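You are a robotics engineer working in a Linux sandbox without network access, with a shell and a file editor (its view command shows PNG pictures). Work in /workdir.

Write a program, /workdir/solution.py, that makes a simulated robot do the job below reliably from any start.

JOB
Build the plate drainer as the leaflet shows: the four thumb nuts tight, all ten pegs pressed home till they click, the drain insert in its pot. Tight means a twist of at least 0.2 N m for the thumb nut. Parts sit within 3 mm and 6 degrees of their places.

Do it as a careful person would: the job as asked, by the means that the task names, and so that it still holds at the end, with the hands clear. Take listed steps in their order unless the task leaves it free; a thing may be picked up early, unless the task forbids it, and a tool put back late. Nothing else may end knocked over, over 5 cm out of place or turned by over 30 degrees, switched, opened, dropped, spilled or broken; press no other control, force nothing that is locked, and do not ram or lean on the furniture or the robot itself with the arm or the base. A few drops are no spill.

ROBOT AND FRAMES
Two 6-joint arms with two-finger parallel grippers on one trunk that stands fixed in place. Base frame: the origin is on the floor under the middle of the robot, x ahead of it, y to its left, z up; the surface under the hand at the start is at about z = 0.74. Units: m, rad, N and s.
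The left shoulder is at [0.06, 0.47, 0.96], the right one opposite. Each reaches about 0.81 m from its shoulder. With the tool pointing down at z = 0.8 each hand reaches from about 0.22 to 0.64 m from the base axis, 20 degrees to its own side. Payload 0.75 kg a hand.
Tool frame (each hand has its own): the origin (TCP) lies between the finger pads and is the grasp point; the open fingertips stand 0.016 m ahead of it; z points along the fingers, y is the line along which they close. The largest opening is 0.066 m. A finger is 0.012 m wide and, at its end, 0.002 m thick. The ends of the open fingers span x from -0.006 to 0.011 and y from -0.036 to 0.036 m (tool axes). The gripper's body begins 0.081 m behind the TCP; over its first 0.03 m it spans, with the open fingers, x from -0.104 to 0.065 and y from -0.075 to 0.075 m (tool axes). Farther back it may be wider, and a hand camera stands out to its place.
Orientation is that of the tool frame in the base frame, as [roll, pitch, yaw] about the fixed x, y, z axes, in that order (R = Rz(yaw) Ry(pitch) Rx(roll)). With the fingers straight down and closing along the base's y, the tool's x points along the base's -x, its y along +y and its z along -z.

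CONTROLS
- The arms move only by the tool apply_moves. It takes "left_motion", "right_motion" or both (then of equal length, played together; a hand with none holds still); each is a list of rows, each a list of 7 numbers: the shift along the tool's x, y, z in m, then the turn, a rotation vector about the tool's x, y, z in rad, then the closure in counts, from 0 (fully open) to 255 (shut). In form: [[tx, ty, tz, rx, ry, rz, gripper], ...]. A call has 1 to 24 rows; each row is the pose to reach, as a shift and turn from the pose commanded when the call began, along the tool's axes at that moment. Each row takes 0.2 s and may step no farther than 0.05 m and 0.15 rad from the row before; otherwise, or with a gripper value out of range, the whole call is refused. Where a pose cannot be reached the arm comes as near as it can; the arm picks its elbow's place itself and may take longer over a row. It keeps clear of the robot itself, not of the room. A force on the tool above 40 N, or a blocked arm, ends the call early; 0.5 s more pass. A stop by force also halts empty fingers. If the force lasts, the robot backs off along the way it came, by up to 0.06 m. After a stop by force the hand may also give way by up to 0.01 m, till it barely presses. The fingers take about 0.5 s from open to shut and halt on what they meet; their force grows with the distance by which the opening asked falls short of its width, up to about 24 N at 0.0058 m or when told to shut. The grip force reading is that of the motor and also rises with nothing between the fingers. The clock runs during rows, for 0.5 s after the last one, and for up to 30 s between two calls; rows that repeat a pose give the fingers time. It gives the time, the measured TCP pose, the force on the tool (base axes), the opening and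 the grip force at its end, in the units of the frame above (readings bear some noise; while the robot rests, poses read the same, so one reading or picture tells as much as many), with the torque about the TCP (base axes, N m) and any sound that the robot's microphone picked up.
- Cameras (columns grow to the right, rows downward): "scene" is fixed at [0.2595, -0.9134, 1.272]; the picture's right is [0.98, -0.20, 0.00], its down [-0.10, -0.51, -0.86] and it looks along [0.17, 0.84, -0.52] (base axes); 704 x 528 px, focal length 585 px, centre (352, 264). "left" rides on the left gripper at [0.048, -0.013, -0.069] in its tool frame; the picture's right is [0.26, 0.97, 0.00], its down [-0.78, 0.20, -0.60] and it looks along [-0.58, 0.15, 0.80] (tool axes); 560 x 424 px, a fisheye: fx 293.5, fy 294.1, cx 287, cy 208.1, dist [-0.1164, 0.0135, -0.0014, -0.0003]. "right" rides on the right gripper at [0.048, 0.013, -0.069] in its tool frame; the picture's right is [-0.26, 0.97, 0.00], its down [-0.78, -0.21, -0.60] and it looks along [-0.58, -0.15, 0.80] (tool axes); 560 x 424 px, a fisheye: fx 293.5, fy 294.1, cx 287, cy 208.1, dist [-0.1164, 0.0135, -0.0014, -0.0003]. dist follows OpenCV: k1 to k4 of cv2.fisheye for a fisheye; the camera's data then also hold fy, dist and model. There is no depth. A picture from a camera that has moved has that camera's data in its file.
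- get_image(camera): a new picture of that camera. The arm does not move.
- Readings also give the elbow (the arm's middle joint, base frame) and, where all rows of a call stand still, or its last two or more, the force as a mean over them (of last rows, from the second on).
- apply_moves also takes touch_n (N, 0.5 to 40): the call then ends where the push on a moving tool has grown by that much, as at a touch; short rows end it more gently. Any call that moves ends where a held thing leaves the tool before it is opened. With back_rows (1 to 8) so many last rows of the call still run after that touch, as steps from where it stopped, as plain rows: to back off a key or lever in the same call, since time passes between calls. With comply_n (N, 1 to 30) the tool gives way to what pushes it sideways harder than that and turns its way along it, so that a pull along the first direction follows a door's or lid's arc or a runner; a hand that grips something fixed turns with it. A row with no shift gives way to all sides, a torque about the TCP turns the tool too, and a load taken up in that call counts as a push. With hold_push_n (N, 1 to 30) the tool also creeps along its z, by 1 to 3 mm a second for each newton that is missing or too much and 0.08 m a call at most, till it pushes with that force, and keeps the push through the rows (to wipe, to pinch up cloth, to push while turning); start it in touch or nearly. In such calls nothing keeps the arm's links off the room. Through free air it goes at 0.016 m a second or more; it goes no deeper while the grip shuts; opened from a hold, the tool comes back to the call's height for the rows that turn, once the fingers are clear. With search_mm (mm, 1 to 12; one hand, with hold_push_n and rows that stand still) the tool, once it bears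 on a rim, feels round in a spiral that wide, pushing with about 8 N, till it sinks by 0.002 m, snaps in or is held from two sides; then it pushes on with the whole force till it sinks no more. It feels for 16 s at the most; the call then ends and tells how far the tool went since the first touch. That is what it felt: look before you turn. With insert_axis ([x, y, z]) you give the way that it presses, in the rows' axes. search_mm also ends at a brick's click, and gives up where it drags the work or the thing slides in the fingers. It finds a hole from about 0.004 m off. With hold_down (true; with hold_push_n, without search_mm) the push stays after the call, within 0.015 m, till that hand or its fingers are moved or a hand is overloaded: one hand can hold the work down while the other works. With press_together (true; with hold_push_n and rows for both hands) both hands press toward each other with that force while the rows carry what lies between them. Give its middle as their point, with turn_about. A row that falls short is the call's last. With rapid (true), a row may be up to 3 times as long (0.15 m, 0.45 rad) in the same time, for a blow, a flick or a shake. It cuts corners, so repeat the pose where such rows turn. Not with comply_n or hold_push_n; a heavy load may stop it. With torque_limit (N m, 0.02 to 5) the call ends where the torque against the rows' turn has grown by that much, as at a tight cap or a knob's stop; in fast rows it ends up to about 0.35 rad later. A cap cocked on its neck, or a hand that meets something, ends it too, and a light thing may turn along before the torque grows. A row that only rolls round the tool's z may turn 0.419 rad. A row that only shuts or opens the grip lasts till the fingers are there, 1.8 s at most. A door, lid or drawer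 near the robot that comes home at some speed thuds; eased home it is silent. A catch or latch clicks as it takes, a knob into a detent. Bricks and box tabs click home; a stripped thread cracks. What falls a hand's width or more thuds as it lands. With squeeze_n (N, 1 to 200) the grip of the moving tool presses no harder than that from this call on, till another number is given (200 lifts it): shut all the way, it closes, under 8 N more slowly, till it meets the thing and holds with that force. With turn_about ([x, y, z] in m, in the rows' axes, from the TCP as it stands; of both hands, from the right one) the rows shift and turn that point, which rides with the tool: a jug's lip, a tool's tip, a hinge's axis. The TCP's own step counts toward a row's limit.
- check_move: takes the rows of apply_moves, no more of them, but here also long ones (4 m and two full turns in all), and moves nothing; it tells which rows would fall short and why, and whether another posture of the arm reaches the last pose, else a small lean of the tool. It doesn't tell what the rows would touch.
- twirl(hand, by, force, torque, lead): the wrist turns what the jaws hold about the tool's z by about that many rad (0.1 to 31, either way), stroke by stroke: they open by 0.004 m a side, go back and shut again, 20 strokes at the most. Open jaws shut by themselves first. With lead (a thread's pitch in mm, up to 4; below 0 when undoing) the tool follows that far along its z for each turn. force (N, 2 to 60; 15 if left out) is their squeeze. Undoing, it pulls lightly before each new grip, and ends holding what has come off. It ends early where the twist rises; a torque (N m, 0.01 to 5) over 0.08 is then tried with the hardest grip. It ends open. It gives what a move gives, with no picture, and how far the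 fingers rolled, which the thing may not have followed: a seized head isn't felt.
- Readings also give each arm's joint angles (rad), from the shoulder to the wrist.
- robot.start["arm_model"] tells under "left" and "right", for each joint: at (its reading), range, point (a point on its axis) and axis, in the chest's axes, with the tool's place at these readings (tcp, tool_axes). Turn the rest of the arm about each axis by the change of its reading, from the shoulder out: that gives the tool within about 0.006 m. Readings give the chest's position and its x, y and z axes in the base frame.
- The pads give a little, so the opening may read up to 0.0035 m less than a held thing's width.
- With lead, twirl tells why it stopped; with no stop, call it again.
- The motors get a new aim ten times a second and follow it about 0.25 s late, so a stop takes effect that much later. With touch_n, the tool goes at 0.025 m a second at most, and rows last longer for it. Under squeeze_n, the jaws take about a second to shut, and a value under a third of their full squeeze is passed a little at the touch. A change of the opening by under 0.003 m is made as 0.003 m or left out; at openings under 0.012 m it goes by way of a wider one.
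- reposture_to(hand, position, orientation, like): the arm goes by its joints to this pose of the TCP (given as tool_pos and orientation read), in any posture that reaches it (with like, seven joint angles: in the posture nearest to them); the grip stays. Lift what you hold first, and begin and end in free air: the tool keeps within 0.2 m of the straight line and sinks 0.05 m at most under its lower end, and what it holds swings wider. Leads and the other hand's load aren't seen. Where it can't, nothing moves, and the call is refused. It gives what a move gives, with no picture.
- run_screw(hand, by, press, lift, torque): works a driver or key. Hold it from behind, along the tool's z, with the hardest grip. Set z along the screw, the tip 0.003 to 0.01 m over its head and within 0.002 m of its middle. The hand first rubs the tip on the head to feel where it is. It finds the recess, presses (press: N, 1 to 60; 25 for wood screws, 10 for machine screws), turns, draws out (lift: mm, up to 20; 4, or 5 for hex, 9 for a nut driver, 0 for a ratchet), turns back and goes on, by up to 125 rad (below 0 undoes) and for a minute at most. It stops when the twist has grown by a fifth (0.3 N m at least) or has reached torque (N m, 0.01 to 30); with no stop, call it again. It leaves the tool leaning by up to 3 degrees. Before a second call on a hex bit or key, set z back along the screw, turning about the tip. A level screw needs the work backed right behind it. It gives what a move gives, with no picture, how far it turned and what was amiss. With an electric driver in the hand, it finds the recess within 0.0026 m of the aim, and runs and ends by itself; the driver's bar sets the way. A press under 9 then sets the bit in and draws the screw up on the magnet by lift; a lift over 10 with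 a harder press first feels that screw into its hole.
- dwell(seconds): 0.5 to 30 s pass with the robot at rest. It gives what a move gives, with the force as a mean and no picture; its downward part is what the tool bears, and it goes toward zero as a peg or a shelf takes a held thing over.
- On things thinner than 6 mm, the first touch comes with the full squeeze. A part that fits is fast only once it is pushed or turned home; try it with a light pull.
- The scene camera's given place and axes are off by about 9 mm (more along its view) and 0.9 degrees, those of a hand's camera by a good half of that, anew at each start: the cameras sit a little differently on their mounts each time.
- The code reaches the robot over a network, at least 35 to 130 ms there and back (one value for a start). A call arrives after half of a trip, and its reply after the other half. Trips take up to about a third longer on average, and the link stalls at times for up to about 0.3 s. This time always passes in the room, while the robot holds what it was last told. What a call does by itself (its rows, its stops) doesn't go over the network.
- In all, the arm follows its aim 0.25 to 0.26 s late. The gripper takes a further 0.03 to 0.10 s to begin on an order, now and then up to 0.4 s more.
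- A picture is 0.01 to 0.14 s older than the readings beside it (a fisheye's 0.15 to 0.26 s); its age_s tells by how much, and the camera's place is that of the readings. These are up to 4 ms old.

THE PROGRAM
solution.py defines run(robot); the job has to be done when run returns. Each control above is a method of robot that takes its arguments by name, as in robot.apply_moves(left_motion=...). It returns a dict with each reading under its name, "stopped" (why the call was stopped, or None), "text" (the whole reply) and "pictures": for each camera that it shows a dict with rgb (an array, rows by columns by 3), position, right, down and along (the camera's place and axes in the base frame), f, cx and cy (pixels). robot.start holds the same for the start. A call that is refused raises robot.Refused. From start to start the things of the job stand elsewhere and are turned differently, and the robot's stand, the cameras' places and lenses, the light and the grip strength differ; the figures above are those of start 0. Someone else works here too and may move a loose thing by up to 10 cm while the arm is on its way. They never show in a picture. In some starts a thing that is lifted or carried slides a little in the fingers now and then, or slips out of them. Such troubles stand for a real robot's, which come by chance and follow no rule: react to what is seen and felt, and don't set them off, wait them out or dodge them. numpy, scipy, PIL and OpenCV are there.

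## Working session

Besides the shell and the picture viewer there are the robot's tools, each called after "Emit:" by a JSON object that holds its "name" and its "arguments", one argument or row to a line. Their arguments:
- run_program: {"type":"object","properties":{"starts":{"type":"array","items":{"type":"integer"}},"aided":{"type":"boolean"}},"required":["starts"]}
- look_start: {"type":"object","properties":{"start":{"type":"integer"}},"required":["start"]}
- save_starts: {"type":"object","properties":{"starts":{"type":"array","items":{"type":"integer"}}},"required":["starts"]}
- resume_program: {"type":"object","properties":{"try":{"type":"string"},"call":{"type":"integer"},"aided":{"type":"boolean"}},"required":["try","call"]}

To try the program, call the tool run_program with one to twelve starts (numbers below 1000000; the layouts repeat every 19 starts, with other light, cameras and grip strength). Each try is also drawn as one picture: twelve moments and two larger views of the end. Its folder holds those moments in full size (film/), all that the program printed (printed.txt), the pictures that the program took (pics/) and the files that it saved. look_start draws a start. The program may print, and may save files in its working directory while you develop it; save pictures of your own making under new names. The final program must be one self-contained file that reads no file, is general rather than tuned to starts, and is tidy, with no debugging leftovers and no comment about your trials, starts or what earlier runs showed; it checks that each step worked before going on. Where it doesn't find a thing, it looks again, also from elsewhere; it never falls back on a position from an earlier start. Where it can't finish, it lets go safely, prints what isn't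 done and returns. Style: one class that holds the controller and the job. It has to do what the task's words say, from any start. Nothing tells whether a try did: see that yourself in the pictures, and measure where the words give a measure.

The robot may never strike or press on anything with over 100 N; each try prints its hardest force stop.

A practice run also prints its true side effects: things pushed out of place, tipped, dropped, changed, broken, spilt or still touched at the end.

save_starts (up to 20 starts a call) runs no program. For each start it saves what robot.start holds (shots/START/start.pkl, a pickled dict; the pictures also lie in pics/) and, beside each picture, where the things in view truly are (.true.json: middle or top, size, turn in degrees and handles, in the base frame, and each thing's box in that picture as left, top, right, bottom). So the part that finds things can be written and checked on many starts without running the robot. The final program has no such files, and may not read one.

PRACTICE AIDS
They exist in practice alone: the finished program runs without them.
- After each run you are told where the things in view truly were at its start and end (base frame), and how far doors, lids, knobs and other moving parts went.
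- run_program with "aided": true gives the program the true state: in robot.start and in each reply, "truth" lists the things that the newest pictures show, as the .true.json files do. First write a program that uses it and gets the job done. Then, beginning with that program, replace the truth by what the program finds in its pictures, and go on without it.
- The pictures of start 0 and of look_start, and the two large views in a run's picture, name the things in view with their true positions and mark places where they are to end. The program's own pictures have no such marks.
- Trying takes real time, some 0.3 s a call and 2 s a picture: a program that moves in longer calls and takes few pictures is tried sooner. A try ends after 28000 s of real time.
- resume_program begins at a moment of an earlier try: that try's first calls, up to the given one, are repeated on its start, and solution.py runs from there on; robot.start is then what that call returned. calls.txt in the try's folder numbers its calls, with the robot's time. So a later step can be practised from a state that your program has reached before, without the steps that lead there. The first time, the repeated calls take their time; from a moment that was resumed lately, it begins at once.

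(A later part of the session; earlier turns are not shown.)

Emit:
{"name": "run_program", "arguments": {
  "starts": [0,1,2,3,4,5]
}}

```text
start 0: the program ran to its end; ended at 27 s after 6 calls; force stops 0; side effects: none; picture: runs/003_start0/film.png
truly, at the start (base frame, m): drainer base middle [0.523, -0.039, 0.764], turned -96.0 degrees; short bearer middle [0.327, -0.031, 0.748], turned 66.0 degrees; peg rail middle [0.477, 0.285, 0.759], turned -2.0 degrees; short bearer middle [0.554, 0.216, 0.758], turned -2.0 degrees; peg rail middle [0.52, 0.363, 0.759], turned 11.0 degrees; cutlery pot middle [0.312, -0.386, 0.786], turned 99.0 degrees; drain insert middle [0.354, -0.294, 0.8], turned 57.0 degrees; thumb nut middle [0.447, -0.513, 0.747], turned -42.0 degrees; thumb nut middle [0.337, -0.21, 0.747], turned -84.0 degrees; thumb nut middle [0.608, -0.245, 0.751], turned -2.0 degrees; thumb nut middle [0.396, -0.486, 0.747], turned 95.0 degrees; plate peg middle [0.425, -0.279, 0.792], turned -90.0 degrees; plate peg middle [0.425, -0.317, 0.792], turned -90.0 degrees; plate peg middle [0.425, -0.355, 0.792], turned -90.0 degrees; plate peg middle [0.425, -0.393, 0.792], turned -90.0 degrees; plate peg middle [0.425, -0.431, 0.792], turned -90.0 degrees
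truly, at the end (base frame, m): drainer base middle [0.523, -0.039, 0.764], turned -96.0 degrees; short bearer middle [0.327, -0.031, 0.748], turned 66.0 degrees; peg rail middle [0.477, 0.285, 0.759], turned -2.0 degrees; short bearer middle [0.554, 0.216, 0.758], turned -2.0 degrees; peg rail middle [0.52, 0.363, 0.759], turned 11.0 degrees; cutlery pot middle [0.312, -0.386, 0.786], turned 99.0 degrees; drain insert middle [0.354, -0.294, 0.8], turned 57.0 degrees; thumb nut middle [0.447, -0.513, 0.747], turned -42.0 degrees; thumb nut middle [0.337, -0.21, 0.747], turned -84.0 degrees; thumb nut middle [0.608, -0.245, 0.751], turned -2.0 degrees; thumb nut middle [0.396, -0.486, 0.747], turned 95.0 degrees; plate peg middle [0.425, -0.279, 0.792], turned -90.0 degrees; plate peg middle [0.425, -0.317, 0.792], turned -90.0 degrees; plate peg middle [0.425, -0.355, 0.792], turned -90.0 degrees; plate peg middle [0.425, -0.393, 0.792], turned -90.0 degrees; plate peg middle [0.425, -0.431, 0.792], turned -90.0 degrees
begin 407.8679506778717 /workdir/runs/003_start0
dwell20 18.62645697593689
24 rows 5.9748406410217285 26.1
img 2.1608951091766357
img 1.7177619934082031
img 1.8056926727294922
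scene 1.3587555885314941
mm 0.12833452224731445
end 439.6411509513855

start 1: the program ran to its end; ended at 26 s after 6 calls; force stops 0; side effects: none; picture: runs/003_start1/film.png
truly, at the start (base frame, m): drainer base middle [0.474, -0.011, 0.764], turned -91.0 degrees; short bearer middle [0.297, 0.088, 0.748], turned -96.0 degrees; peg rail middle [0.431, 0.314, 0.759], turned -4.0 degrees; short bearer middle [0.349, 0.238, 0.758], turned -23.0 degrees; peg rail middle [0.468, 0.458, 0.756], turned 133.0 degrees; cutlery pot middle [0.335, -0.159, 0.78], turned 166.0 degrees; drain insert middle [0.314, -0.439, 0.79], turned -164.0 degrees; thumb nut middle [0.273, -0.342, 0.752], turned 93.0 degrees; thumb nut middle [0.596, -0.11, 0.747], turned 17.0 degrees; thumb nut middle [0.513, -0.222, 0.757], turned 5.0 degrees; thumb nut middle [0.515, -0.357, 0.757], turned -89.0 degrees; plate peg middle [0.375, -0.229, 0.792], turned -90.0 degrees; plate peg middle [0.375, -0.267, 0.792], turned -90.0 degrees; plate peg middle [0.375, -0.305, 0.792], turned -90.0 degrees; plate peg middle [0.375, -0.343, 0.792], turned -90.0 degrees; plate peg middle [0.375, -0.381, 0.792], turned -90.0 degrees
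truly, at the end (base frame, m): drainer base middle [0.474, -0.011, 0.764], turned -91.0 degrees; short bearer middle [0.297, 0.088, 0.748], turned -96.0 degrees; peg rail middle [0.431, 0.314, 0.759], turned -4.0 degrees; short bearer middle [0.349, 0.238, 0.758], turned -23.0 degrees; peg rail middle [0.468, 0.458, 0.756], turned 133.0 degrees; cutlery pot middle [0.335, -0.159, 0.78], turned 166.0 degrees; drain insert middle [0.314, -0.439, 0.79], turned -164.0 degrees; thumb nut middle [0.273, -0.342, 0.752], turned 93.0 degrees; thumb nut middle [0.596, -0.11, 0.747], turned 17.0 degrees; thumb nut middle [0.513, -0.222, 0.757], turned 5.0 degrees; thumb nut middle [0.515, -0.357, 0.757], turned -89.0 degrees; plate peg middle [0.375, -0.229, 0.792], turned -90.0 degrees; plate peg middle [0.375, -0.267, 0.792], turned -90.0 degrees; plate peg middle [0.375, -0.305, 0.792], turned -90.0 degrees; plate peg middle [0.375, -0.343, 0.792], turned -90.0 degrees; plate peg middle [0.375, -0.381, 0.792], turned -90.0 degrees
begin 448.8923194408417 /workdir/runs/003_start1
dwell20 16.353946924209595
24 rows 5.454667091369629 25.9
img 1.7230145931243896
img 1.3204052448272705
img 1.4576971530914307
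scene 1.0227642059326172
mm 0.04552149772644043
end 476.2707381248474

start 2: the program ran to its end; ended at 26 s after 6 calls; force stops 0; side effects: none; picture: runs/003_start2/film.png
truly, at the start (base frame, m): drainer base middle [0.527, -0.049, 0.764], turned -93.0 degrees; short bearer middle [0.358, 0.129, 0.755], turned 150.0 degrees; peg rail middle [0.47, 0.27, 0.759], turned 8.0 degrees; short bearer middle [0.637, 0.239, 0.757], turned -164.0 degrees; peg rail middle [0.493, 0.359, 0.759], turned -167.0 degrees; cutlery pot middle [0.457, -0.53, 0.78], turned 58.0 degrees; drain insert middle [0.363, -0.256, 0.8], turned 128.0 degrees; thumb nut middle [0.339, -0.087, 0.747], turned -23.0 degrees; thumb nut middle [0.596, -0.422, 0.757], turned -105.0 degrees; thumb nut middle [0.318, -0.494, 0.747], turned -117.0 degrees; thumb nut middle [0.639, -0.401, 0.757], turned 11.0 degrees; plate peg middle [0.425, -0.279, 0.792], turned -90.0 degrees; plate peg middle [0.425, -0.317, 0.792], turned -90.0 degrees; plate peg middle [0.425, -0.355, 0.792], turned -90.0 degrees; plate peg middle [0.425, -0.393, 0.792], turned -90.0 degrees; plate peg middle [0.425, -0.431, 0.792], turned -90.0 degrees
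truly, at the end (base frame, m): drainer base middle [0.527, -0.049, 0.764], turned -93.0 degrees; short bearer middle [0.358, 0.129, 0.755], turned 150.0 degrees; peg rail middle [0.47, 0.27, 0.759], turned 8.0 degrees; short bearer middle [0.637, 0.239, 0.757], turned -164.0 degrees; peg rail middle [0.493, 0.359, 0.759], turned -167.0 degrees; cutlery pot middle [0.457, -0.53, 0.78], turned 58.0 degrees; drain insert middle [0.363, -0.256, 0.8], turned 128.0 degrees; thumb nut middle [0.339, -0.087, 0.747], turned -23.0 degrees; thumb nut middle [0.596, -0.422, 0.757], turned -105.0 degrees; thumb nut middle [0.318, -0.494, 0.747], turned -117.0 degrees; thumb nut middle [0.639, -0.401, 0.757], turned 11.0 degrees; plate peg middle [0.425, -0.279, 0.792], turned -90.0 degrees; plate peg middle [0.425, -0.317, 0.792], turned -90.0 degrees; plate peg middle [0.425, -0.355, 0.792], turned -90.0 degrees; plate peg middle [0.425, -0.393, 0.792], turned -90.0 degrees; plate peg middle [0.425, -0.431, 0.792], turned -90.0 degrees
begin 419.0651454925537 /workdir/runs/003_start2
dwell20 18.0299813747406
24 rows 7.082600355148315 25.9
img 2.672335624694824
img 1.5362577438354492
img 1.4437103271484375
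scene 0.9838416576385498
mm 0.06722760200500488
end 450.8815670013428

start 3: the program ran to its end; ended at 26 s after 6 calls; force stops 0; side effects: none; picture: runs/003_start3/film.png
truly, at the start (base frame, m): drainer base middle [0.496, 0.075, 0.764], turned -86.0 degrees; short bearer middle [0.282, 0.232, 0.748], turned 97.0 degrees; peg rail middle [0.447, 0.379, 0.759], turned 1.0 degrees; short bearer middle [0.509, 0.335, 0.758], turned 179.0 degrees; peg rail middle [0.48, 0.536, 0.755], turned 128.0 degrees; cutlery pot middle [0.573, -0.225, 0.79], turned 17.0 degrees; drain insert middle [0.355, -0.408, 0.79], turned 48.0 degrees; thumb nut middle [0.28, -0.016, 0.747], turned 151.0 degrees; thumb nut middle [0.303, 0.08, 0.747], turned 163.0 degrees; thumb nut middle [0.331, -0.076, 0.747], turned 105.0 degrees; thumb nut middle [0.58, -0.291, 0.757], turned -61.0 degrees; plate peg middle [0.375, -0.179, 0.792], turned -90.0 degrees; plate peg middle [0.375, -0.217, 0.792], turned -90.0 degrees; plate peg middle [0.375, -0.255, 0.792], turned -90.0 degrees; plate peg middle [0.375, -0.293, 0.792], turned -90.0 degrees; plate peg middle [0.375, -0.331, 0.792], turned -90.0 degrees
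truly, at the end (base frame, m): drainer base middle [0.496, 0.075, 0.764], turned -86.0 degrees; short bearer middle [0.282, 0.232, 0.748], turned 97.0 degrees; peg rail middle [0.447, 0.379, 0.759], turned 1.0 degrees; short bearer middle [0.509, 0.335, 0.758], turned 179.0 degrees; peg rail middle [0.48, 0.536, 0.755], turned 128.0 degrees; cutlery pot middle [0.573, -0.225, 0.79], turned 17.0 degrees; drain insert middle [0.355, -0.408, 0.79], turned 48.0 degrees; thumb nut middle [0.28, -0.016, 0.747], turned 151.0 degrees; thumb nut middle [0.303, 0.08, 0.747], turned 163.0 degrees; thumb nut middle [0.331, -0.076, 0.747], turned 105.0 degrees; thumb nut middle [0.58, -0.291, 0.757], turned -61.0 degrees; plate peg middle [0.375, -0.179, 0.792], turned -90.0 degrees; plate peg middle [0.375, -0.217, 0.792], turned -90.0 degrees; plate peg middle [0.375, -0.255, 0.792], turned -90.0 degrees; plate peg middle [0.375, -0.293, 0.792], turned -90.0 degrees; plate peg middle [0.375, -0.331, 0.792], turned -90.0 degrees
begin 447.80270743370056 /workdir/runs/003_start3
dwell20 16.054598331451416
24 rows 5.417982816696167 25.9
img 1.8639678955078125
img 1.2227067947387695
img 1.2833917140960693
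scene 0.8872275352478027
mm 0.0618748664855957
end 474.59536814689636

start 4: the program ran to its end; ended at 26 s after 6 calls; force stops 0; side effects: none; picture: runs/003_start4/film.png
truly, at the start (base frame, m): drainer base middle [0.542, -0.002, 0.764], turned -93.0 degrees; short bearer middle [0.338, -0.014, 0.748], turned -106.0 degrees; peg rail middle [0.458, 0.318, 0.759], turned 3.0 degrees; short bearer middle [0.358, 0.16, 0.748], turned 178.0 degrees; peg rail middle [0.414, 0.402, 0.759], turned -3.0 degrees; cutlery pot middle [0.514, -0.465, 0.78], turned 90.0 degrees; drain insert middle [0.371, -0.431, 0.79], turned -54.0 degrees; thumb nut middle [0.575, -0.212, 0.757], turned 22.0 degrees; thumb nut middle [0.299, -0.442, 0.747], turned -141.0 degrees; thumb nut middle [0.408, -0.181, 0.747], turned -178.0 degrees; thumb nut middle [0.365, -0.177, 0.747], turned 164.0 degrees; plate peg middle [0.425, -0.229, 0.792], turned -90.0 degrees; plate peg middle [0.425, -0.267, 0.792], turned -90.0 degrees; plate peg middle [0.425, -0.305, 0.792], turned -90.0 degrees; plate peg middle [0.425, -0.343, 0.792], turned -90.0 degrees; plate peg middle [0.425, -0.381, 0.792], turned -90.0 degrees
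truly, at the end (base frame, m): drainer base middle [0.542, -0.002, 0.764], turned -93.0 degrees; short bearer middle [0.338, -0.014, 0.748], turned -106.0 degrees; peg rail middle [0.458, 0.318, 0.759], turned 3.0 degrees; short bearer middle [0.358, 0.16, 0.748], turned 178.0 degrees; peg rail middle [0.414, 0.402, 0.759], turned -3.0 degrees; cutlery pot middle [0.514, -0.465, 0.78], turned 90.0 degrees; drain insert middle [0.371, -0.431, 0.79], turned -54.0 degrees; thumb nut middle [0.575, -0.212, 0.757], turned 22.0 degrees; thumb nut middle [0.299, -0.442, 0.747], turned -141.0 degrees; thumb nut middle [0.408, -0.181, 0.747], turned -178.0 degrees; thumb nut middle [0.365, -0.177, 0.747], turned 164.0 degrees; plate peg middle [0.425, -0.229, 0.792], turned -90.0 degrees; plate peg middle [0.425, -0.267, 0.792], turned -90.0 degrees; plate peg middle [0.425, -0.305, 0.792], turned -90.0 degrees; plate peg middle [0.425, -0.343, 0.792], turned -90.0 degrees; plate peg middle [0.425, -0.381, 0.792], turned -90.0 degrees
begin 409.8736970424652 /workdir/runs/003_start4
dwell20 16.940863847732544
24 rows 6.363515853881836 26.0
img 2.3442814350128174
img 1.4064369201660156
img 1.4845664501190186
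scene 1.265455722808838
mm 0.04882049560546875
end 439.72812128067017

start 5: the program ran to its end; ended at 26 s after 6 calls; force stops 0; side effects: none; picture: runs/003_start5/film.png
truly, at the start (base frame, m): drainer base middle [0.52, -0.065, 0.764], turned -93.0 degrees; short bearer middle [0.318, 0.121, 0.755], turned -83.0 degrees; peg rail middle [0.461, 0.254, 0.759], turned 3.0 degrees; short bearer middle [0.637, 0.257, 0.753], turned 95.0 degrees; peg rail middle [0.472, 0.403, 0.756], turned -67.0 degrees; cutlery pot middle [0.67, -0.36, 0.785], turned -62.0 degrees; drain insert middle [0.496, -0.504, 0.79], turned 54.0 degrees; thumb nut middle [0.38, -0.245, 0.75], turned -155.0 degrees; thumb nut middle [0.511, -0.437, 0.757], turned -144.0 degrees; thumb nut middle [0.646, -0.18, 0.747], turned -169.0 degrees; thumb nut middle [0.399, -0.466, 0.75], turned 70.0 degrees; plate peg middle [0.425, -0.279, 0.792], turned -90.0 degrees; plate peg middle [0.425, -0.317, 0.792], turned -90.0 degrees; plate peg middle [0.425, -0.355, 0.792], turned -90.0 degrees; plate peg middle [0.425, -0.393, 0.792], turned -90.0 degrees; plate peg middle [0.425, -0.431, 0.792], turned -90.0 degrees
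truly, at the end (base frame, m): drainer base middle [0.52, -0.065, 0.764], turned -93.0 degrees; short bearer middle [0.318, 0.121, 0.755], turned -83.0 degrees; peg rail middle [0.461, 0.254, 0.759], turned 3.0 degrees; short bearer middle [0.637, 0.257, 0.753], turned 95.0 degrees; peg rail middle [0.472, 0.403, 0.756], turned -67.0 degrees; cutlery pot middle [0.67, -0.36, 0.785], turned -62.0 degrees; drain insert middle [0.496, -0.504, 0.79], turned 54.0 degrees; thumb nut middle [0.38, -0.245, 0.75], turned -155.0 degrees; thumb nut middle [0.511, -0.437, 0.757], turned -144.0 degrees; thumb nut middle [0.646, -0.18, 0.747], turned -169.0 degrees; thumb nut middle [0.399, -0.466, 0.75], turned 70.0 degrees; plate peg middle [0.425, -0.279, 0.792], turned -90.0 degrees; plate peg middle [0.425, -0.317, 0.792], turned -90.0 degrees; plate peg middle [0.425, -0.355, 0.792], turned -90.0 degrees; plate peg middle [0.425, -0.393, 0.792], turned -90.0 degrees; plate peg middle [0.425, -0.431, 0.792], turned -90.0 degrees
begin 414.11022210121155 /workdir/runs/003_start5
dwell20 15.161971807479858
24 rows 6.230247497558594 26.0
img 2.5912833213806152
img 1.7543866634368896
img 1.6987240314483643
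scene 0.9853389263153076
mm 0.0564723014831543
end 442.5893337726593
```

```bash
cd /workdir; for d in runs/*; do echo $d; grep -h "begin\|dwell20\|rows\|img\|scene \|mm \|^end" $d/printed.txt | cut -c1-100| tr '\n' ';'; echo; done
```

```text
runs/002_start0

runs/003_start0
begin 407.8679506778717 /workdir/runs/003_start0;dwell20 18.62645697593689;24 rows 5.9748406410217285 26.1;img 2.1608951091766357;img 1.7177619934082031;img 1.8056926727294922;scene 1.3587555885314941;mm 0.12833452224731445;end 439.6411509513855;
runs/003_start1
begin 448.8923194408417 /workdir/runs/003_start1;dwell20 16.353946924209595;24 rows 5.454667091369629 25.9;img 1.7230145931243896;img 1.3204052448272705;img 1.4576971530914307;scene 1.0227642059326172;mm 0.04552149772644043;end 476.2707381248474;
runs/003_start2
begin 419.0651454925537 /workdir/runs/003_start2;dwell20 18.0299813747406;24 rows 7.082600355148315 25.9;img 2.672335624694824;img 1.5362577438354492;img 1.4437103271484375;scene 0.9838416576385498;mm 0.06722760200500488;end 450.8815670013428;
runs/003_start3
begin 447.80270743370056 /workdir/runs/003_start3;dwell20 16.054598331451416;24 rows 5.417982816696167 25.9;img 1.8639678955078125;img 1.2227067947387695;img 1.2833917140960693;scene 0.8872275352478027;mm 0.0618748664855957;end 474.59536814689636;
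runs/003_start4
begin 409.8736970424652 /workdir/runs/003_start4;dwell20 16.940863847732544;24 rows 6.363515853881836 26.0;img 2.3442814350128174;img 1.4064369201660156;img 1.4845664501190186;scene 1.265455722808838;mm 0.04882049560546875;end 439.72812128067017;
runs/003_start5
begin 414.11022210121155 /workdir/runs/003_start5;dwell20 15.161971807479858;24 rows 6.230247497558594 26.0;img 2.5912833213806152;img 1.7543866634368896;img 1.6987240314483643;scene 0.9853389263153076;mm 0.0564723014831543;end 442.5893337726593;
```

```bash
mkdir -p /workdir/dev; cd /workdir
cat > dev/lib0.py <<'E'
import numpy as np, pickle, cv2
from scipy.spatial.transform import Rotation as Rot
def rv(v): return Rot.from_rotvec(v).as_matrix()
def lg(R): return Rot.from_matrix(R).as_rotvec()
def T(R,p):
    M=np.eye(4); M[:3,:3]=R; M[:3,3]=p; return M
def inv(M): return T(M[:3,:3].T,-M[:3,:3].T@M[:3,3])
DOWN=np.diag([-1.,1,-1])
SH={'left':np.array([.06,.47,.96]),'right':np.array([.06,-.47,.96])}
def ori(yaw,tilt=0.,az=None):
    """yaw: heading in which the camera looks; tilt: fingers lean toward az (default yaw)"""
    az=yaw if az is None else az
    return rv(np.array([np.sin(az),-np.cos(az),0])*tilt)@rv([0,0,yaw])@DOWN
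def azim(h,p): return np.arctan2(p[1]-SH[h][1],p[0]-SH[h][0])
def need_tilt(h,p,lim=0.585):
    az=azim(h,p)
    for t in np.radians(np.arange(0,70,1.)):
        w=np.array(p)-0.2*ori(az,t)[:,2]
        if np.linalg.norm(w-SH[h])<lim: return t
    return t
class Rob:
    def __init__(s,robot):
        s.r=robot; s.last=robot.start; s.log=[]; s.n=0
        s.cmd={h:s.pose(h) for h in SH}; s.g={h:0 for h in SH}
        s.truth=robot.start.get('truth')
        s.log.append(('start',{k:v for k,v in robot.start.items() if k!='pictures'}))
    def pose(s,h): return T(Rot.from_euler('xyz',s.last[h+'_orientation']).as_matrix(),s.last[h+'_tool_pos'])
    def call(s,name,**kw):
        r=getattr(s.r,name)(**kw); s.n+=1
        if 'time_s' in r: s.last=r
        if r.get('truth'): s.truth=r['truth']
        s.log.append((name,dict(n=s.n,kw=kw,cmd={h:s.cmd[h].copy() for h in SH},r={k:v for k,v in r.items() if k!='pictures'})))
        return r
    def path(s,h,goals,step=0.045,turn=0.13):
        out=[];a=s.cmd[h]
        for b in goals:
            w=lg(a[:3,:3].T@b[:3,:3]); d=b[:3,3]-a[:3,3]
            n=max(1,int(np.ceil(max(np.linalg.norm(d)/step,np.linalg.norm(w)/turn))))
            out+=[T(a[:3,:3]@rv(w*k/n),a[:3,3]+d*k/n) for k in range(1,n+1)]; a=b
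        return out
    def go(s,goals,step=0.045,turn=0.13,hold=0,**kw):
        P={h:s.path(h,g if isinstance(g,list) else [g],step,turn) for h,g in goals.items()}
        n=max(map(len,P.values()))+hold
        for h in P: P[h]+=[P[h][-1]]*(n-len(P[h]))
        for i in range(0,n,24):
            a={}
            for h in P:
                rows=[]
                for M in P[h][i:i+24]:
                    D=inv(s.cmd[h])@M; rows.append([*map(float,D[:3,3]),*map(float,lg(D[:3,:3])),int(s.g[h])])
                a[h+'_motion']=rows; s.cmd[h]=M
            r=s.call('apply_moves',**a,**kw)
            if r['stopped']:
                print('stopped',r['stopped'])
                for h in P: s.cmd[h]=s.pose(h)
                break
        return r
    def img(s,c): return s.call('get_image',camera=c)['pictures'][c]
    def find(s,name): return [t for t in s.truth if t['name']==name]
    def save(s): pickle.dump(s.log,open('log.pkl','wb'))
E
cat > solution.py <<'E'
import sys; sys.path.insert(0,'/workdir/dev')
from lib0 import *
def run(robot):
    b=Rob(robot); tr=list(b.truth)
    f=lambda n:[t for t in tr if t['name']==n]
    base=f('drainer base')[0]; c=np.array(base['centre']); a=np.radians(base['yaw']); u=np.array([np.cos(a),np.sin(a),0]); v=np.array([-u[1],u[0],0])
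    def P(h,p,z,dyaw=0,tilt=0):
        p=np.array([p[0],p[1],z]); az=azim(h,p); t=max(need_tilt(h,p),tilt)
        return T(ori(az+dyaw,t,az),p)
    rails=f('peg rail'); bear=f('short bearer'); nuts=f('thumb nut'); peg=f('plate peg')
    L=[];R=[]
    for t in rails+bear:
        L.append(P('left',np.array(t['centre'])+[0.0,0,0],0.86)); L.append(P('left',t['centre'],0.80))
    for k,(uu,vv,z,dy) in enumerate([(-.14,-.05,.88,0),(-.14,-.05,.82,0),(-.14,-.05,.82,.8),(-.14,-.05,.82,-.8),(-.14,.0,.84,0),(-.14,.05,.83,0),(-.2,-.1,.95,0),(-.2,-.1,.95,1.),(-.2,-.1,.95,-1.),(-.2,-.15,1.05,0),(-.3,-.1,.95,0),(-.3,-.1,.95,2.),(-.3,-.1,.95,-2.)]):
        L.append(P('left',c+uu*u+vv*v,z,dy))
    for t in nuts[:2]+f('cutlery pot')+f('drain insert')+peg[:1]+peg[-1:]:
        p=np.array(t['centre']); R.append(P('right',p,0.95)); R.append(P('right',p,0.875))
    for k,(uu,vv,z,dy) in enumerate([(.07,-.05,.9,0),(.07,-.05,.83,0),(.07,-.05,.83,.6),(.12,0,.87,0),(.07,.05,.88,0),(.2,-.1,.95,0),(.2,-.1,.95,1.),(.2,-.1,.95,-1.),(.2,-.15,1.05,0),(.3,-.1,.95,2.),(.3,-.1,.95,-2.)]):
        R.append(P('right',c+uu*u+vv*v,z,dy))
    def up(M,z): 
        N=M.copy(); N[2,3]=max(z,M[2,3]); return N
    b.go({'left':P('left',[.35,.35],1.0),'right':P('right',[.35,-.35],1.0)})
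    for h,lst,z in (('left',L,.86),('right',R,.9)):
        for M in lst:
            b.go({h:[up(b.cmd[h],z),up(M,z),M]},hold=1); b.img(h)
        b.go({h:[up(b.cmd[h],1.0),P(h,[.35,SH[h][1]*.8],1.0)]})
        if h=='left':
            for g in (128,200,255,0):
                b.g={'left':g,'right':g}; b.go({'left':b.cmd['left'],'right':b.cmd['right']}); b.img('left'); b.img('right')
    b.save()
E
```

```text
(no output)
```

Emit:
{"name": "run_program", "arguments": {
  "starts": [0,1,13,16],
  "aided": true
}}

```text
start 0: the program ran to its end; ended at 126 s after 103 calls; force stops 0; side effects: none; picture: runs/004_start0/film.png
truly, at the start (base frame, m): drainer base middle [0.523, -0.039, 0.764], turned -96.0 degrees; short bearer middle [0.327, -0.031, 0.748], turned 66.0 degrees; peg rail middle [0.477, 0.285, 0.759], turned -2.0 degrees; short bearer middle [0.554, 0.216, 0.758], turned -2.0 degrees; peg rail middle [0.52, 0.363, 0.759], turned 11.0 degrees; cutlery pot middle [0.312, -0.386, 0.786], turned 99.0 degrees; drain insert middle [0.354, -0.294, 0.8], turned 57.0 degrees; thumb nut middle [0.447, -0.513, 0.747], turned -42.0 degrees; thumb nut middle [0.337, -0.21, 0.747], turned -84.0 degrees; thumb nut middle [0.608, -0.245, 0.751], turned -2.0 degrees; thumb nut middle [0.396, -0.486, 0.747], turned 95.0 degrees; plate peg middle [0.425, -0.279, 0.792], turned -90.0 degrees; plate peg middle [0.425, -0.317, 0.792], turned -90.0 degrees; plate peg middle [0.425, -0.355, 0.792], turned -90.0 degrees; plate peg middle [0.425, -0.393, 0.792], turned -90.0 degrees; plate peg middle [0.425, -0.431, 0.792], turned -90.0 degrees
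truly, at the end (base frame, m): drainer base middle [0.523, -0.039, 0.764], turned -96.0 degrees; short bearer middle [0.327, -0.031, 0.748], turned 66.0 degrees; peg rail middle [0.477, 0.285, 0.759], turned -2.0 degrees; short bearer middle [0.554, 0.216, 0.758], turned -2.0 degrees; peg rail middle [0.52, 0.363, 0.759], turned 11.0 degrees; cutlery pot middle [0.312, -0.386, 0.786], turned 99.0 degrees; drain insert middle [0.354, -0.294, 0.8], turned 57.0 degrees; thumb nut middle [0.447, -0.513, 0.747], turned -42.0 degrees; thumb nut middle [0.337, -0.21, 0.747], turned -84.0 degrees; thumb nut middle [0.608, -0.245, 0.751], turned -2.0 degrees; thumb nut middle [0.396, -0.486, 0.747], turned 95.0 degrees; plate peg middle [0.425, -0.279, 0.792], turned -90.0 degrees; plate peg middle [0.425, -0.317, 0.792], turned -90.0 degrees; plate peg middle [0.425, -0.355, 0.792], turned -90.0 degrees; plate peg middle [0.425, -0.393, 0.792], turned -90.0 degrees; plate peg middle [0.425, -0.431, 0.792], turned -90.0 degrees

start 1: the program ran to its end; ended at 116 s after 103 calls; force stops 0; side effects: none; picture: runs/004_start1/film.png
truly, at the start (base frame, m): drainer base middle [0.474, -0.011, 0.764], turned -91.0 degrees; short bearer middle [0.297, 0.088, 0.748], turned -96.0 degrees; peg rail middle [0.431, 0.314, 0.759], turned -4.0 degrees; short bearer middle [0.349, 0.238, 0.758], turned -23.0 degrees; peg rail middle [0.468, 0.458, 0.756], turned 133.0 degrees; cutlery pot middle [0.335, -0.159, 0.78], turned 166.0 degrees; drain insert middle [0.314, -0.439, 0.79], turned -164.0 degrees; thumb nut middle [0.273, -0.342, 0.752], turned 93.0 degrees; thumb nut middle [0.596, -0.11, 0.747], turned 17.0 degrees; thumb nut middle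 [0.513, -0.222, 0.757], turned 5.0 degrees; thumb nut middle [0.515, -0.357, 0.757], turned -89.0 degrees; plate peg middle [0.375, -0.229, 0.792], turned -90.0 degrees; plate peg middle [0.375, -0.267, 0.792], turned -90.0 degrees; plate peg middle [0.375, -0.305, 0.792], turned -90.0 degrees; plate peg middle [0.375, -0.343, 0.792], turned -90.0 degrees; plate peg middle [0.375, -0.381, 0.792], turned -90.0 degrees
truly, at the end (base frame, m): drainer base middle [0.474, -0.011, 0.764], turned -91.0 degrees; short bearer middle [0.297, 0.088, 0.748], turned -96.0 degrees; peg rail middle [0.431, 0.314, 0.759], turned -4.0 degrees; short bearer middle [0.349, 0.238, 0.758], turned -23.0 degrees; peg rail middle [0.468, 0.458, 0.756], turned 133.0 degrees; cutlery pot middle [0.335, -0.159, 0.78], turned 166.0 degrees; drain insert middle [0.314, -0.439, 0.79], turned -164.0 degrees; thumb nut middle [0.273, -0.342, 0.752], turned 93.0 degrees; thumb nut middle [0.596, -0.11, 0.747], turned 17.0 degrees; thumb nut middle [0.513, -0.222, 0.757], turned 5.0 degrees; thumb nut middle [0.515, -0.357, 0.757], turned -89.0 degrees; plate peg middle [0.375, -0.229, 0.792], turned -90.0 degrees; plate peg middle [0.375, -0.267, 0.792], turned -90.0 degrees; plate peg middle [0.375, -0.305, 0.792], turned -90.0 degrees; plate peg middle [0.375, -0.343, 0.792], turned -90.0 degrees; plate peg middle [0.375, -0.381, 0.792], turned -90.0 degrees

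start 13: the program ran to its end; ended at 114 s after 103 calls; force stops 0; side effects: none; picture: runs/004_start13/film.png
truly, at the start (base frame, m): drainer base middle [0.463, -0.013, 0.764], turned -94.0 degrees; short bearer middle [0.306, 0.195, 0.758], turned 68.0 degrees; peg rail middle [0.425, 0.297, 0.759], turned 4.0 degrees; short bearer middle [0.386, 0.434, 0.753], turned -151.0 degrees; peg rail middle [0.42, 0.362, 0.759], turned 4.0 degrees; cutlery pot middle [0.54, -0.271, 0.79], turned 106.0 degrees; drain insert middle [0.618, -0.358, 0.794], turned -56.0 degrees; thumb nut middle [0.355, -0.434, 0.747], turned -122.0 degrees; thumb nut middle [0.266, -0.293, 0.747], turned 28.0 degrees; thumb nut middle [0.271, -0.118, 0.747], turned 19.0 degrees; thumb nut middle [0.474, -0.425, 0.747], turned 155.0 degrees; plate peg middle [0.375, -0.229, 0.792], turned -90.0 degrees; plate peg middle [0.375, -0.267, 0.792], turned -90.0 degrees; plate peg middle [0.375, -0.305, 0.792], turned -90.0 degrees; plate peg middle [0.375, -0.343, 0.792], turned -90.0 degrees; plate peg middle [0.375, -0.381, 0.792], turned -90.0 degrees
truly, at the end (base frame, m): drainer base middle [0.463, -0.013, 0.764], turned -94.0 degrees; short bearer middle [0.306, 0.195, 0.758], turned 68.0 degrees; peg rail middle [0.425, 0.297, 0.759], turned 4.0 degrees; short bearer middle [0.386, 0.434, 0.753], turned -151.0 degrees; peg rail middle [0.42, 0.362, 0.759], turned 4.0 degrees; cutlery pot middle [0.54, -0.271, 0.79], turned 106.0 degrees; drain insert middle [0.618, -0.358, 0.794], turned -56.0 degrees; thumb nut middle [0.355, -0.434, 0.747], turned -122.0 degrees; thumb nut middle [0.266, -0.293, 0.747], turned 28.0 degrees; thumb nut middle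 [0.271, -0.118, 0.747], turned 19.0 degrees; thumb nut middle [0.474, -0.425, 0.747], turned 155.0 degrees; plate peg middle [0.375, -0.229, 0.792], turned -90.0 degrees; plate peg middle [0.375, -0.267, 0.792], turned -90.0 degrees; plate peg middle [0.375, -0.305, 0.792], turned -90.0 degrees; plate peg middle [0.375, -0.343, 0.792], turned -90.0 degrees; plate peg middle [0.375, -0.381, 0.792], turned -90.0 degrees

start 16: the program ran to its end; ended at 116 s after 103 calls; force stops 0; side effects: none; picture: runs/004_start16/film.png
truly, at the start (base frame, m): drainer base middle [0.518, -0.048, 0.764], turned -87.0 degrees; short bearer middle [0.508, 0.413, 0.748], turned 25.0 degrees; peg rail middle [0.475, 0.271, 0.759], turned -5.0 degrees; short bearer middle [0.388, 0.066, 0.748], turned 97.0 degrees; peg rail middle [0.481, 0.336, 0.759], turned -5.0 degrees; cutlery pot middle [0.369, -0.225, 0.78], turned 18.0 degrees; drain insert middle [0.302, -0.448, 0.79], turned -56.0 degrees; thumb nut middle [0.327, -0.076, 0.747], turned -63.0 degrees; thumb nut middle [0.559, -0.336, 0.757], turned 142.0 degrees; thumb nut middle [0.6, -0.243, 0.752], turned 77.0 degrees; thumb nut middle [0.505, -0.473, 0.747], turned 121.0 degrees; plate peg middle [0.43, -0.28, 0.792], turned -91.0 degrees; plate peg middle [0.43, -0.318, 0.792], turned -91.0 degrees; plate peg middle [0.429, -0.356, 0.792], turned -91.0 degrees; plate peg middle [0.428, -0.394, 0.792], turned -91.0 degrees; plate peg middle [0.428, -0.432, 0.792], turned -91.0 degrees
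truly, at the end (base frame, m): drainer base middle [0.518, -0.048, 0.764], turned -87.0 degrees; short bearer middle [0.508, 0.413, 0.748], turned 25.0 degrees; peg rail middle [0.475, 0.271, 0.759], turned -5.0 degrees; short bearer middle [0.388, 0.066, 0.748], turned 97.0 degrees; peg rail middle [0.481, 0.336, 0.759], turned -5.0 degrees; cutlery pot middle [0.369, -0.225, 0.78], turned 18.0 degrees; drain insert middle [0.302, -0.448, 0.79], turned -56.0 degrees; thumb nut middle [0.327, -0.076, 0.747], turned -63.0 degrees; thumb nut middle [0.559, -0.336, 0.757], turned 142.0 degrees; thumb nut middle [0.6, -0.243, 0.752], turned 77.0 degrees; thumb nut middle [0.505, -0.473, 0.747], turned 121.0 degrees; plate peg middle [0.43, -0.28, 0.792], turned -91.0 degrees; plate peg middle [0.43, -0.318, 0.792], turned -91.0 degrees; plate peg middle [0.429, -0.356, 0.792], turned -91.0 degrees; plate peg middle [0.428, -0.394, 0.792], turned -91.0 degrees; plate peg middle [0.428, -0.432, 0.792], turned -91.0 degrees
```

```bash
cd /workdir; cat > dev/sheet.py <<'E'
import sys,glob,os
from PIL import Image, ImageDraw
def sheet(files,out='/workdir/v/s.png',cols=3,scale=1.,crop=None,gamma=None):
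    ims=[]
    for f in files:
        im=Image.open(f).convert('RGB') if isinstance(f,str) else Image.fromarray(f)
        if crop: im=im.crop(crop)
        if gamma: im=im.point(lambda v:255*(v/255)**gamma)
        im=im.resize((int(im.width*scale),int(im.height*scale)),Image.BICUBIC if scale>1 else Image.LANCZOS)
        if isinstance(f,str): ImageDraw.Draw(im).text((3,3),os.path.basename(f)[:-4],fill='yellow',font_size=14)
        ims.append(im)
    w=max(i.width for i in ims);h=max(i.height for i in ims)
    W=Image.new('RGB',(w*cols,h*((len(ims)+cols-1)//cols)))
    for i,im in enumerate(ims): W.paste(im,(i%cols*w,i//cols*h))
    W.save(out)
if __name__=='__main__':
    import argparse; a=argparse.ArgumentParser(); a.add_argument('run'); a.add_argument('n',nargs='*',type=int); a.add_argument('-c',type=int,default=3); a.add_argument('-s',type=float,default=1); a.add_argument('-o',default='s'); a.add_argument('--crop',type=lambda s:tuple(map(int,s.split(',')))); a.add_argument('-g',type=float)
    a=a.parse_args(); fs=sorted(glob.glob(f'/workdir/runs/{a.run}/pics/*.png'),key=lambda f:int(os.path.basename(f).split('_')[0]))
    if a.n: fs=[f for f in fs if int(os.path.basename(f).split('_')[0]) in a.n]
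    sheet(fs,f'/workdir/v/{a.o}.png',a.c,a.s,a.crop,a.g)
E
ls runs/004_start0/pics/*.png | xargs -n1 basename | tr '\n' ' '; python3 dev/sheet.py 004_start0 -c 8 -s 0.36
```

```text
000_left.png 000_right.png 000_scene.png 003_left.png 006_left.png 008_left.png 010_left.png 013_left.png 015_left.png 018_left.png 020_left.png 022_left.png 025_left.png 027_left.png 030_left.png 032_left.png 034_left.png 037_left.png 040_left.png 042_left.png 045_left.png 047_left.png 050_left.png 052_left.png 056_left.png 057_right.png 059_left.png 060_right.png 062_left.png 063_right.png 065_left.png 066_right.png 069_right.png 071_right.png 073_right.png 076_right.png 078_right.png 080_right.png 083_right.png 085_right.png 087_right.png 090_right.png 092_right.png 094_right.png 097_right.png 099_right.png 101_right.png 104_right.png 106_right.png 108_right.png 111_right.png 113_right.png 116_right.png 118_right.png 121_right.png 
```

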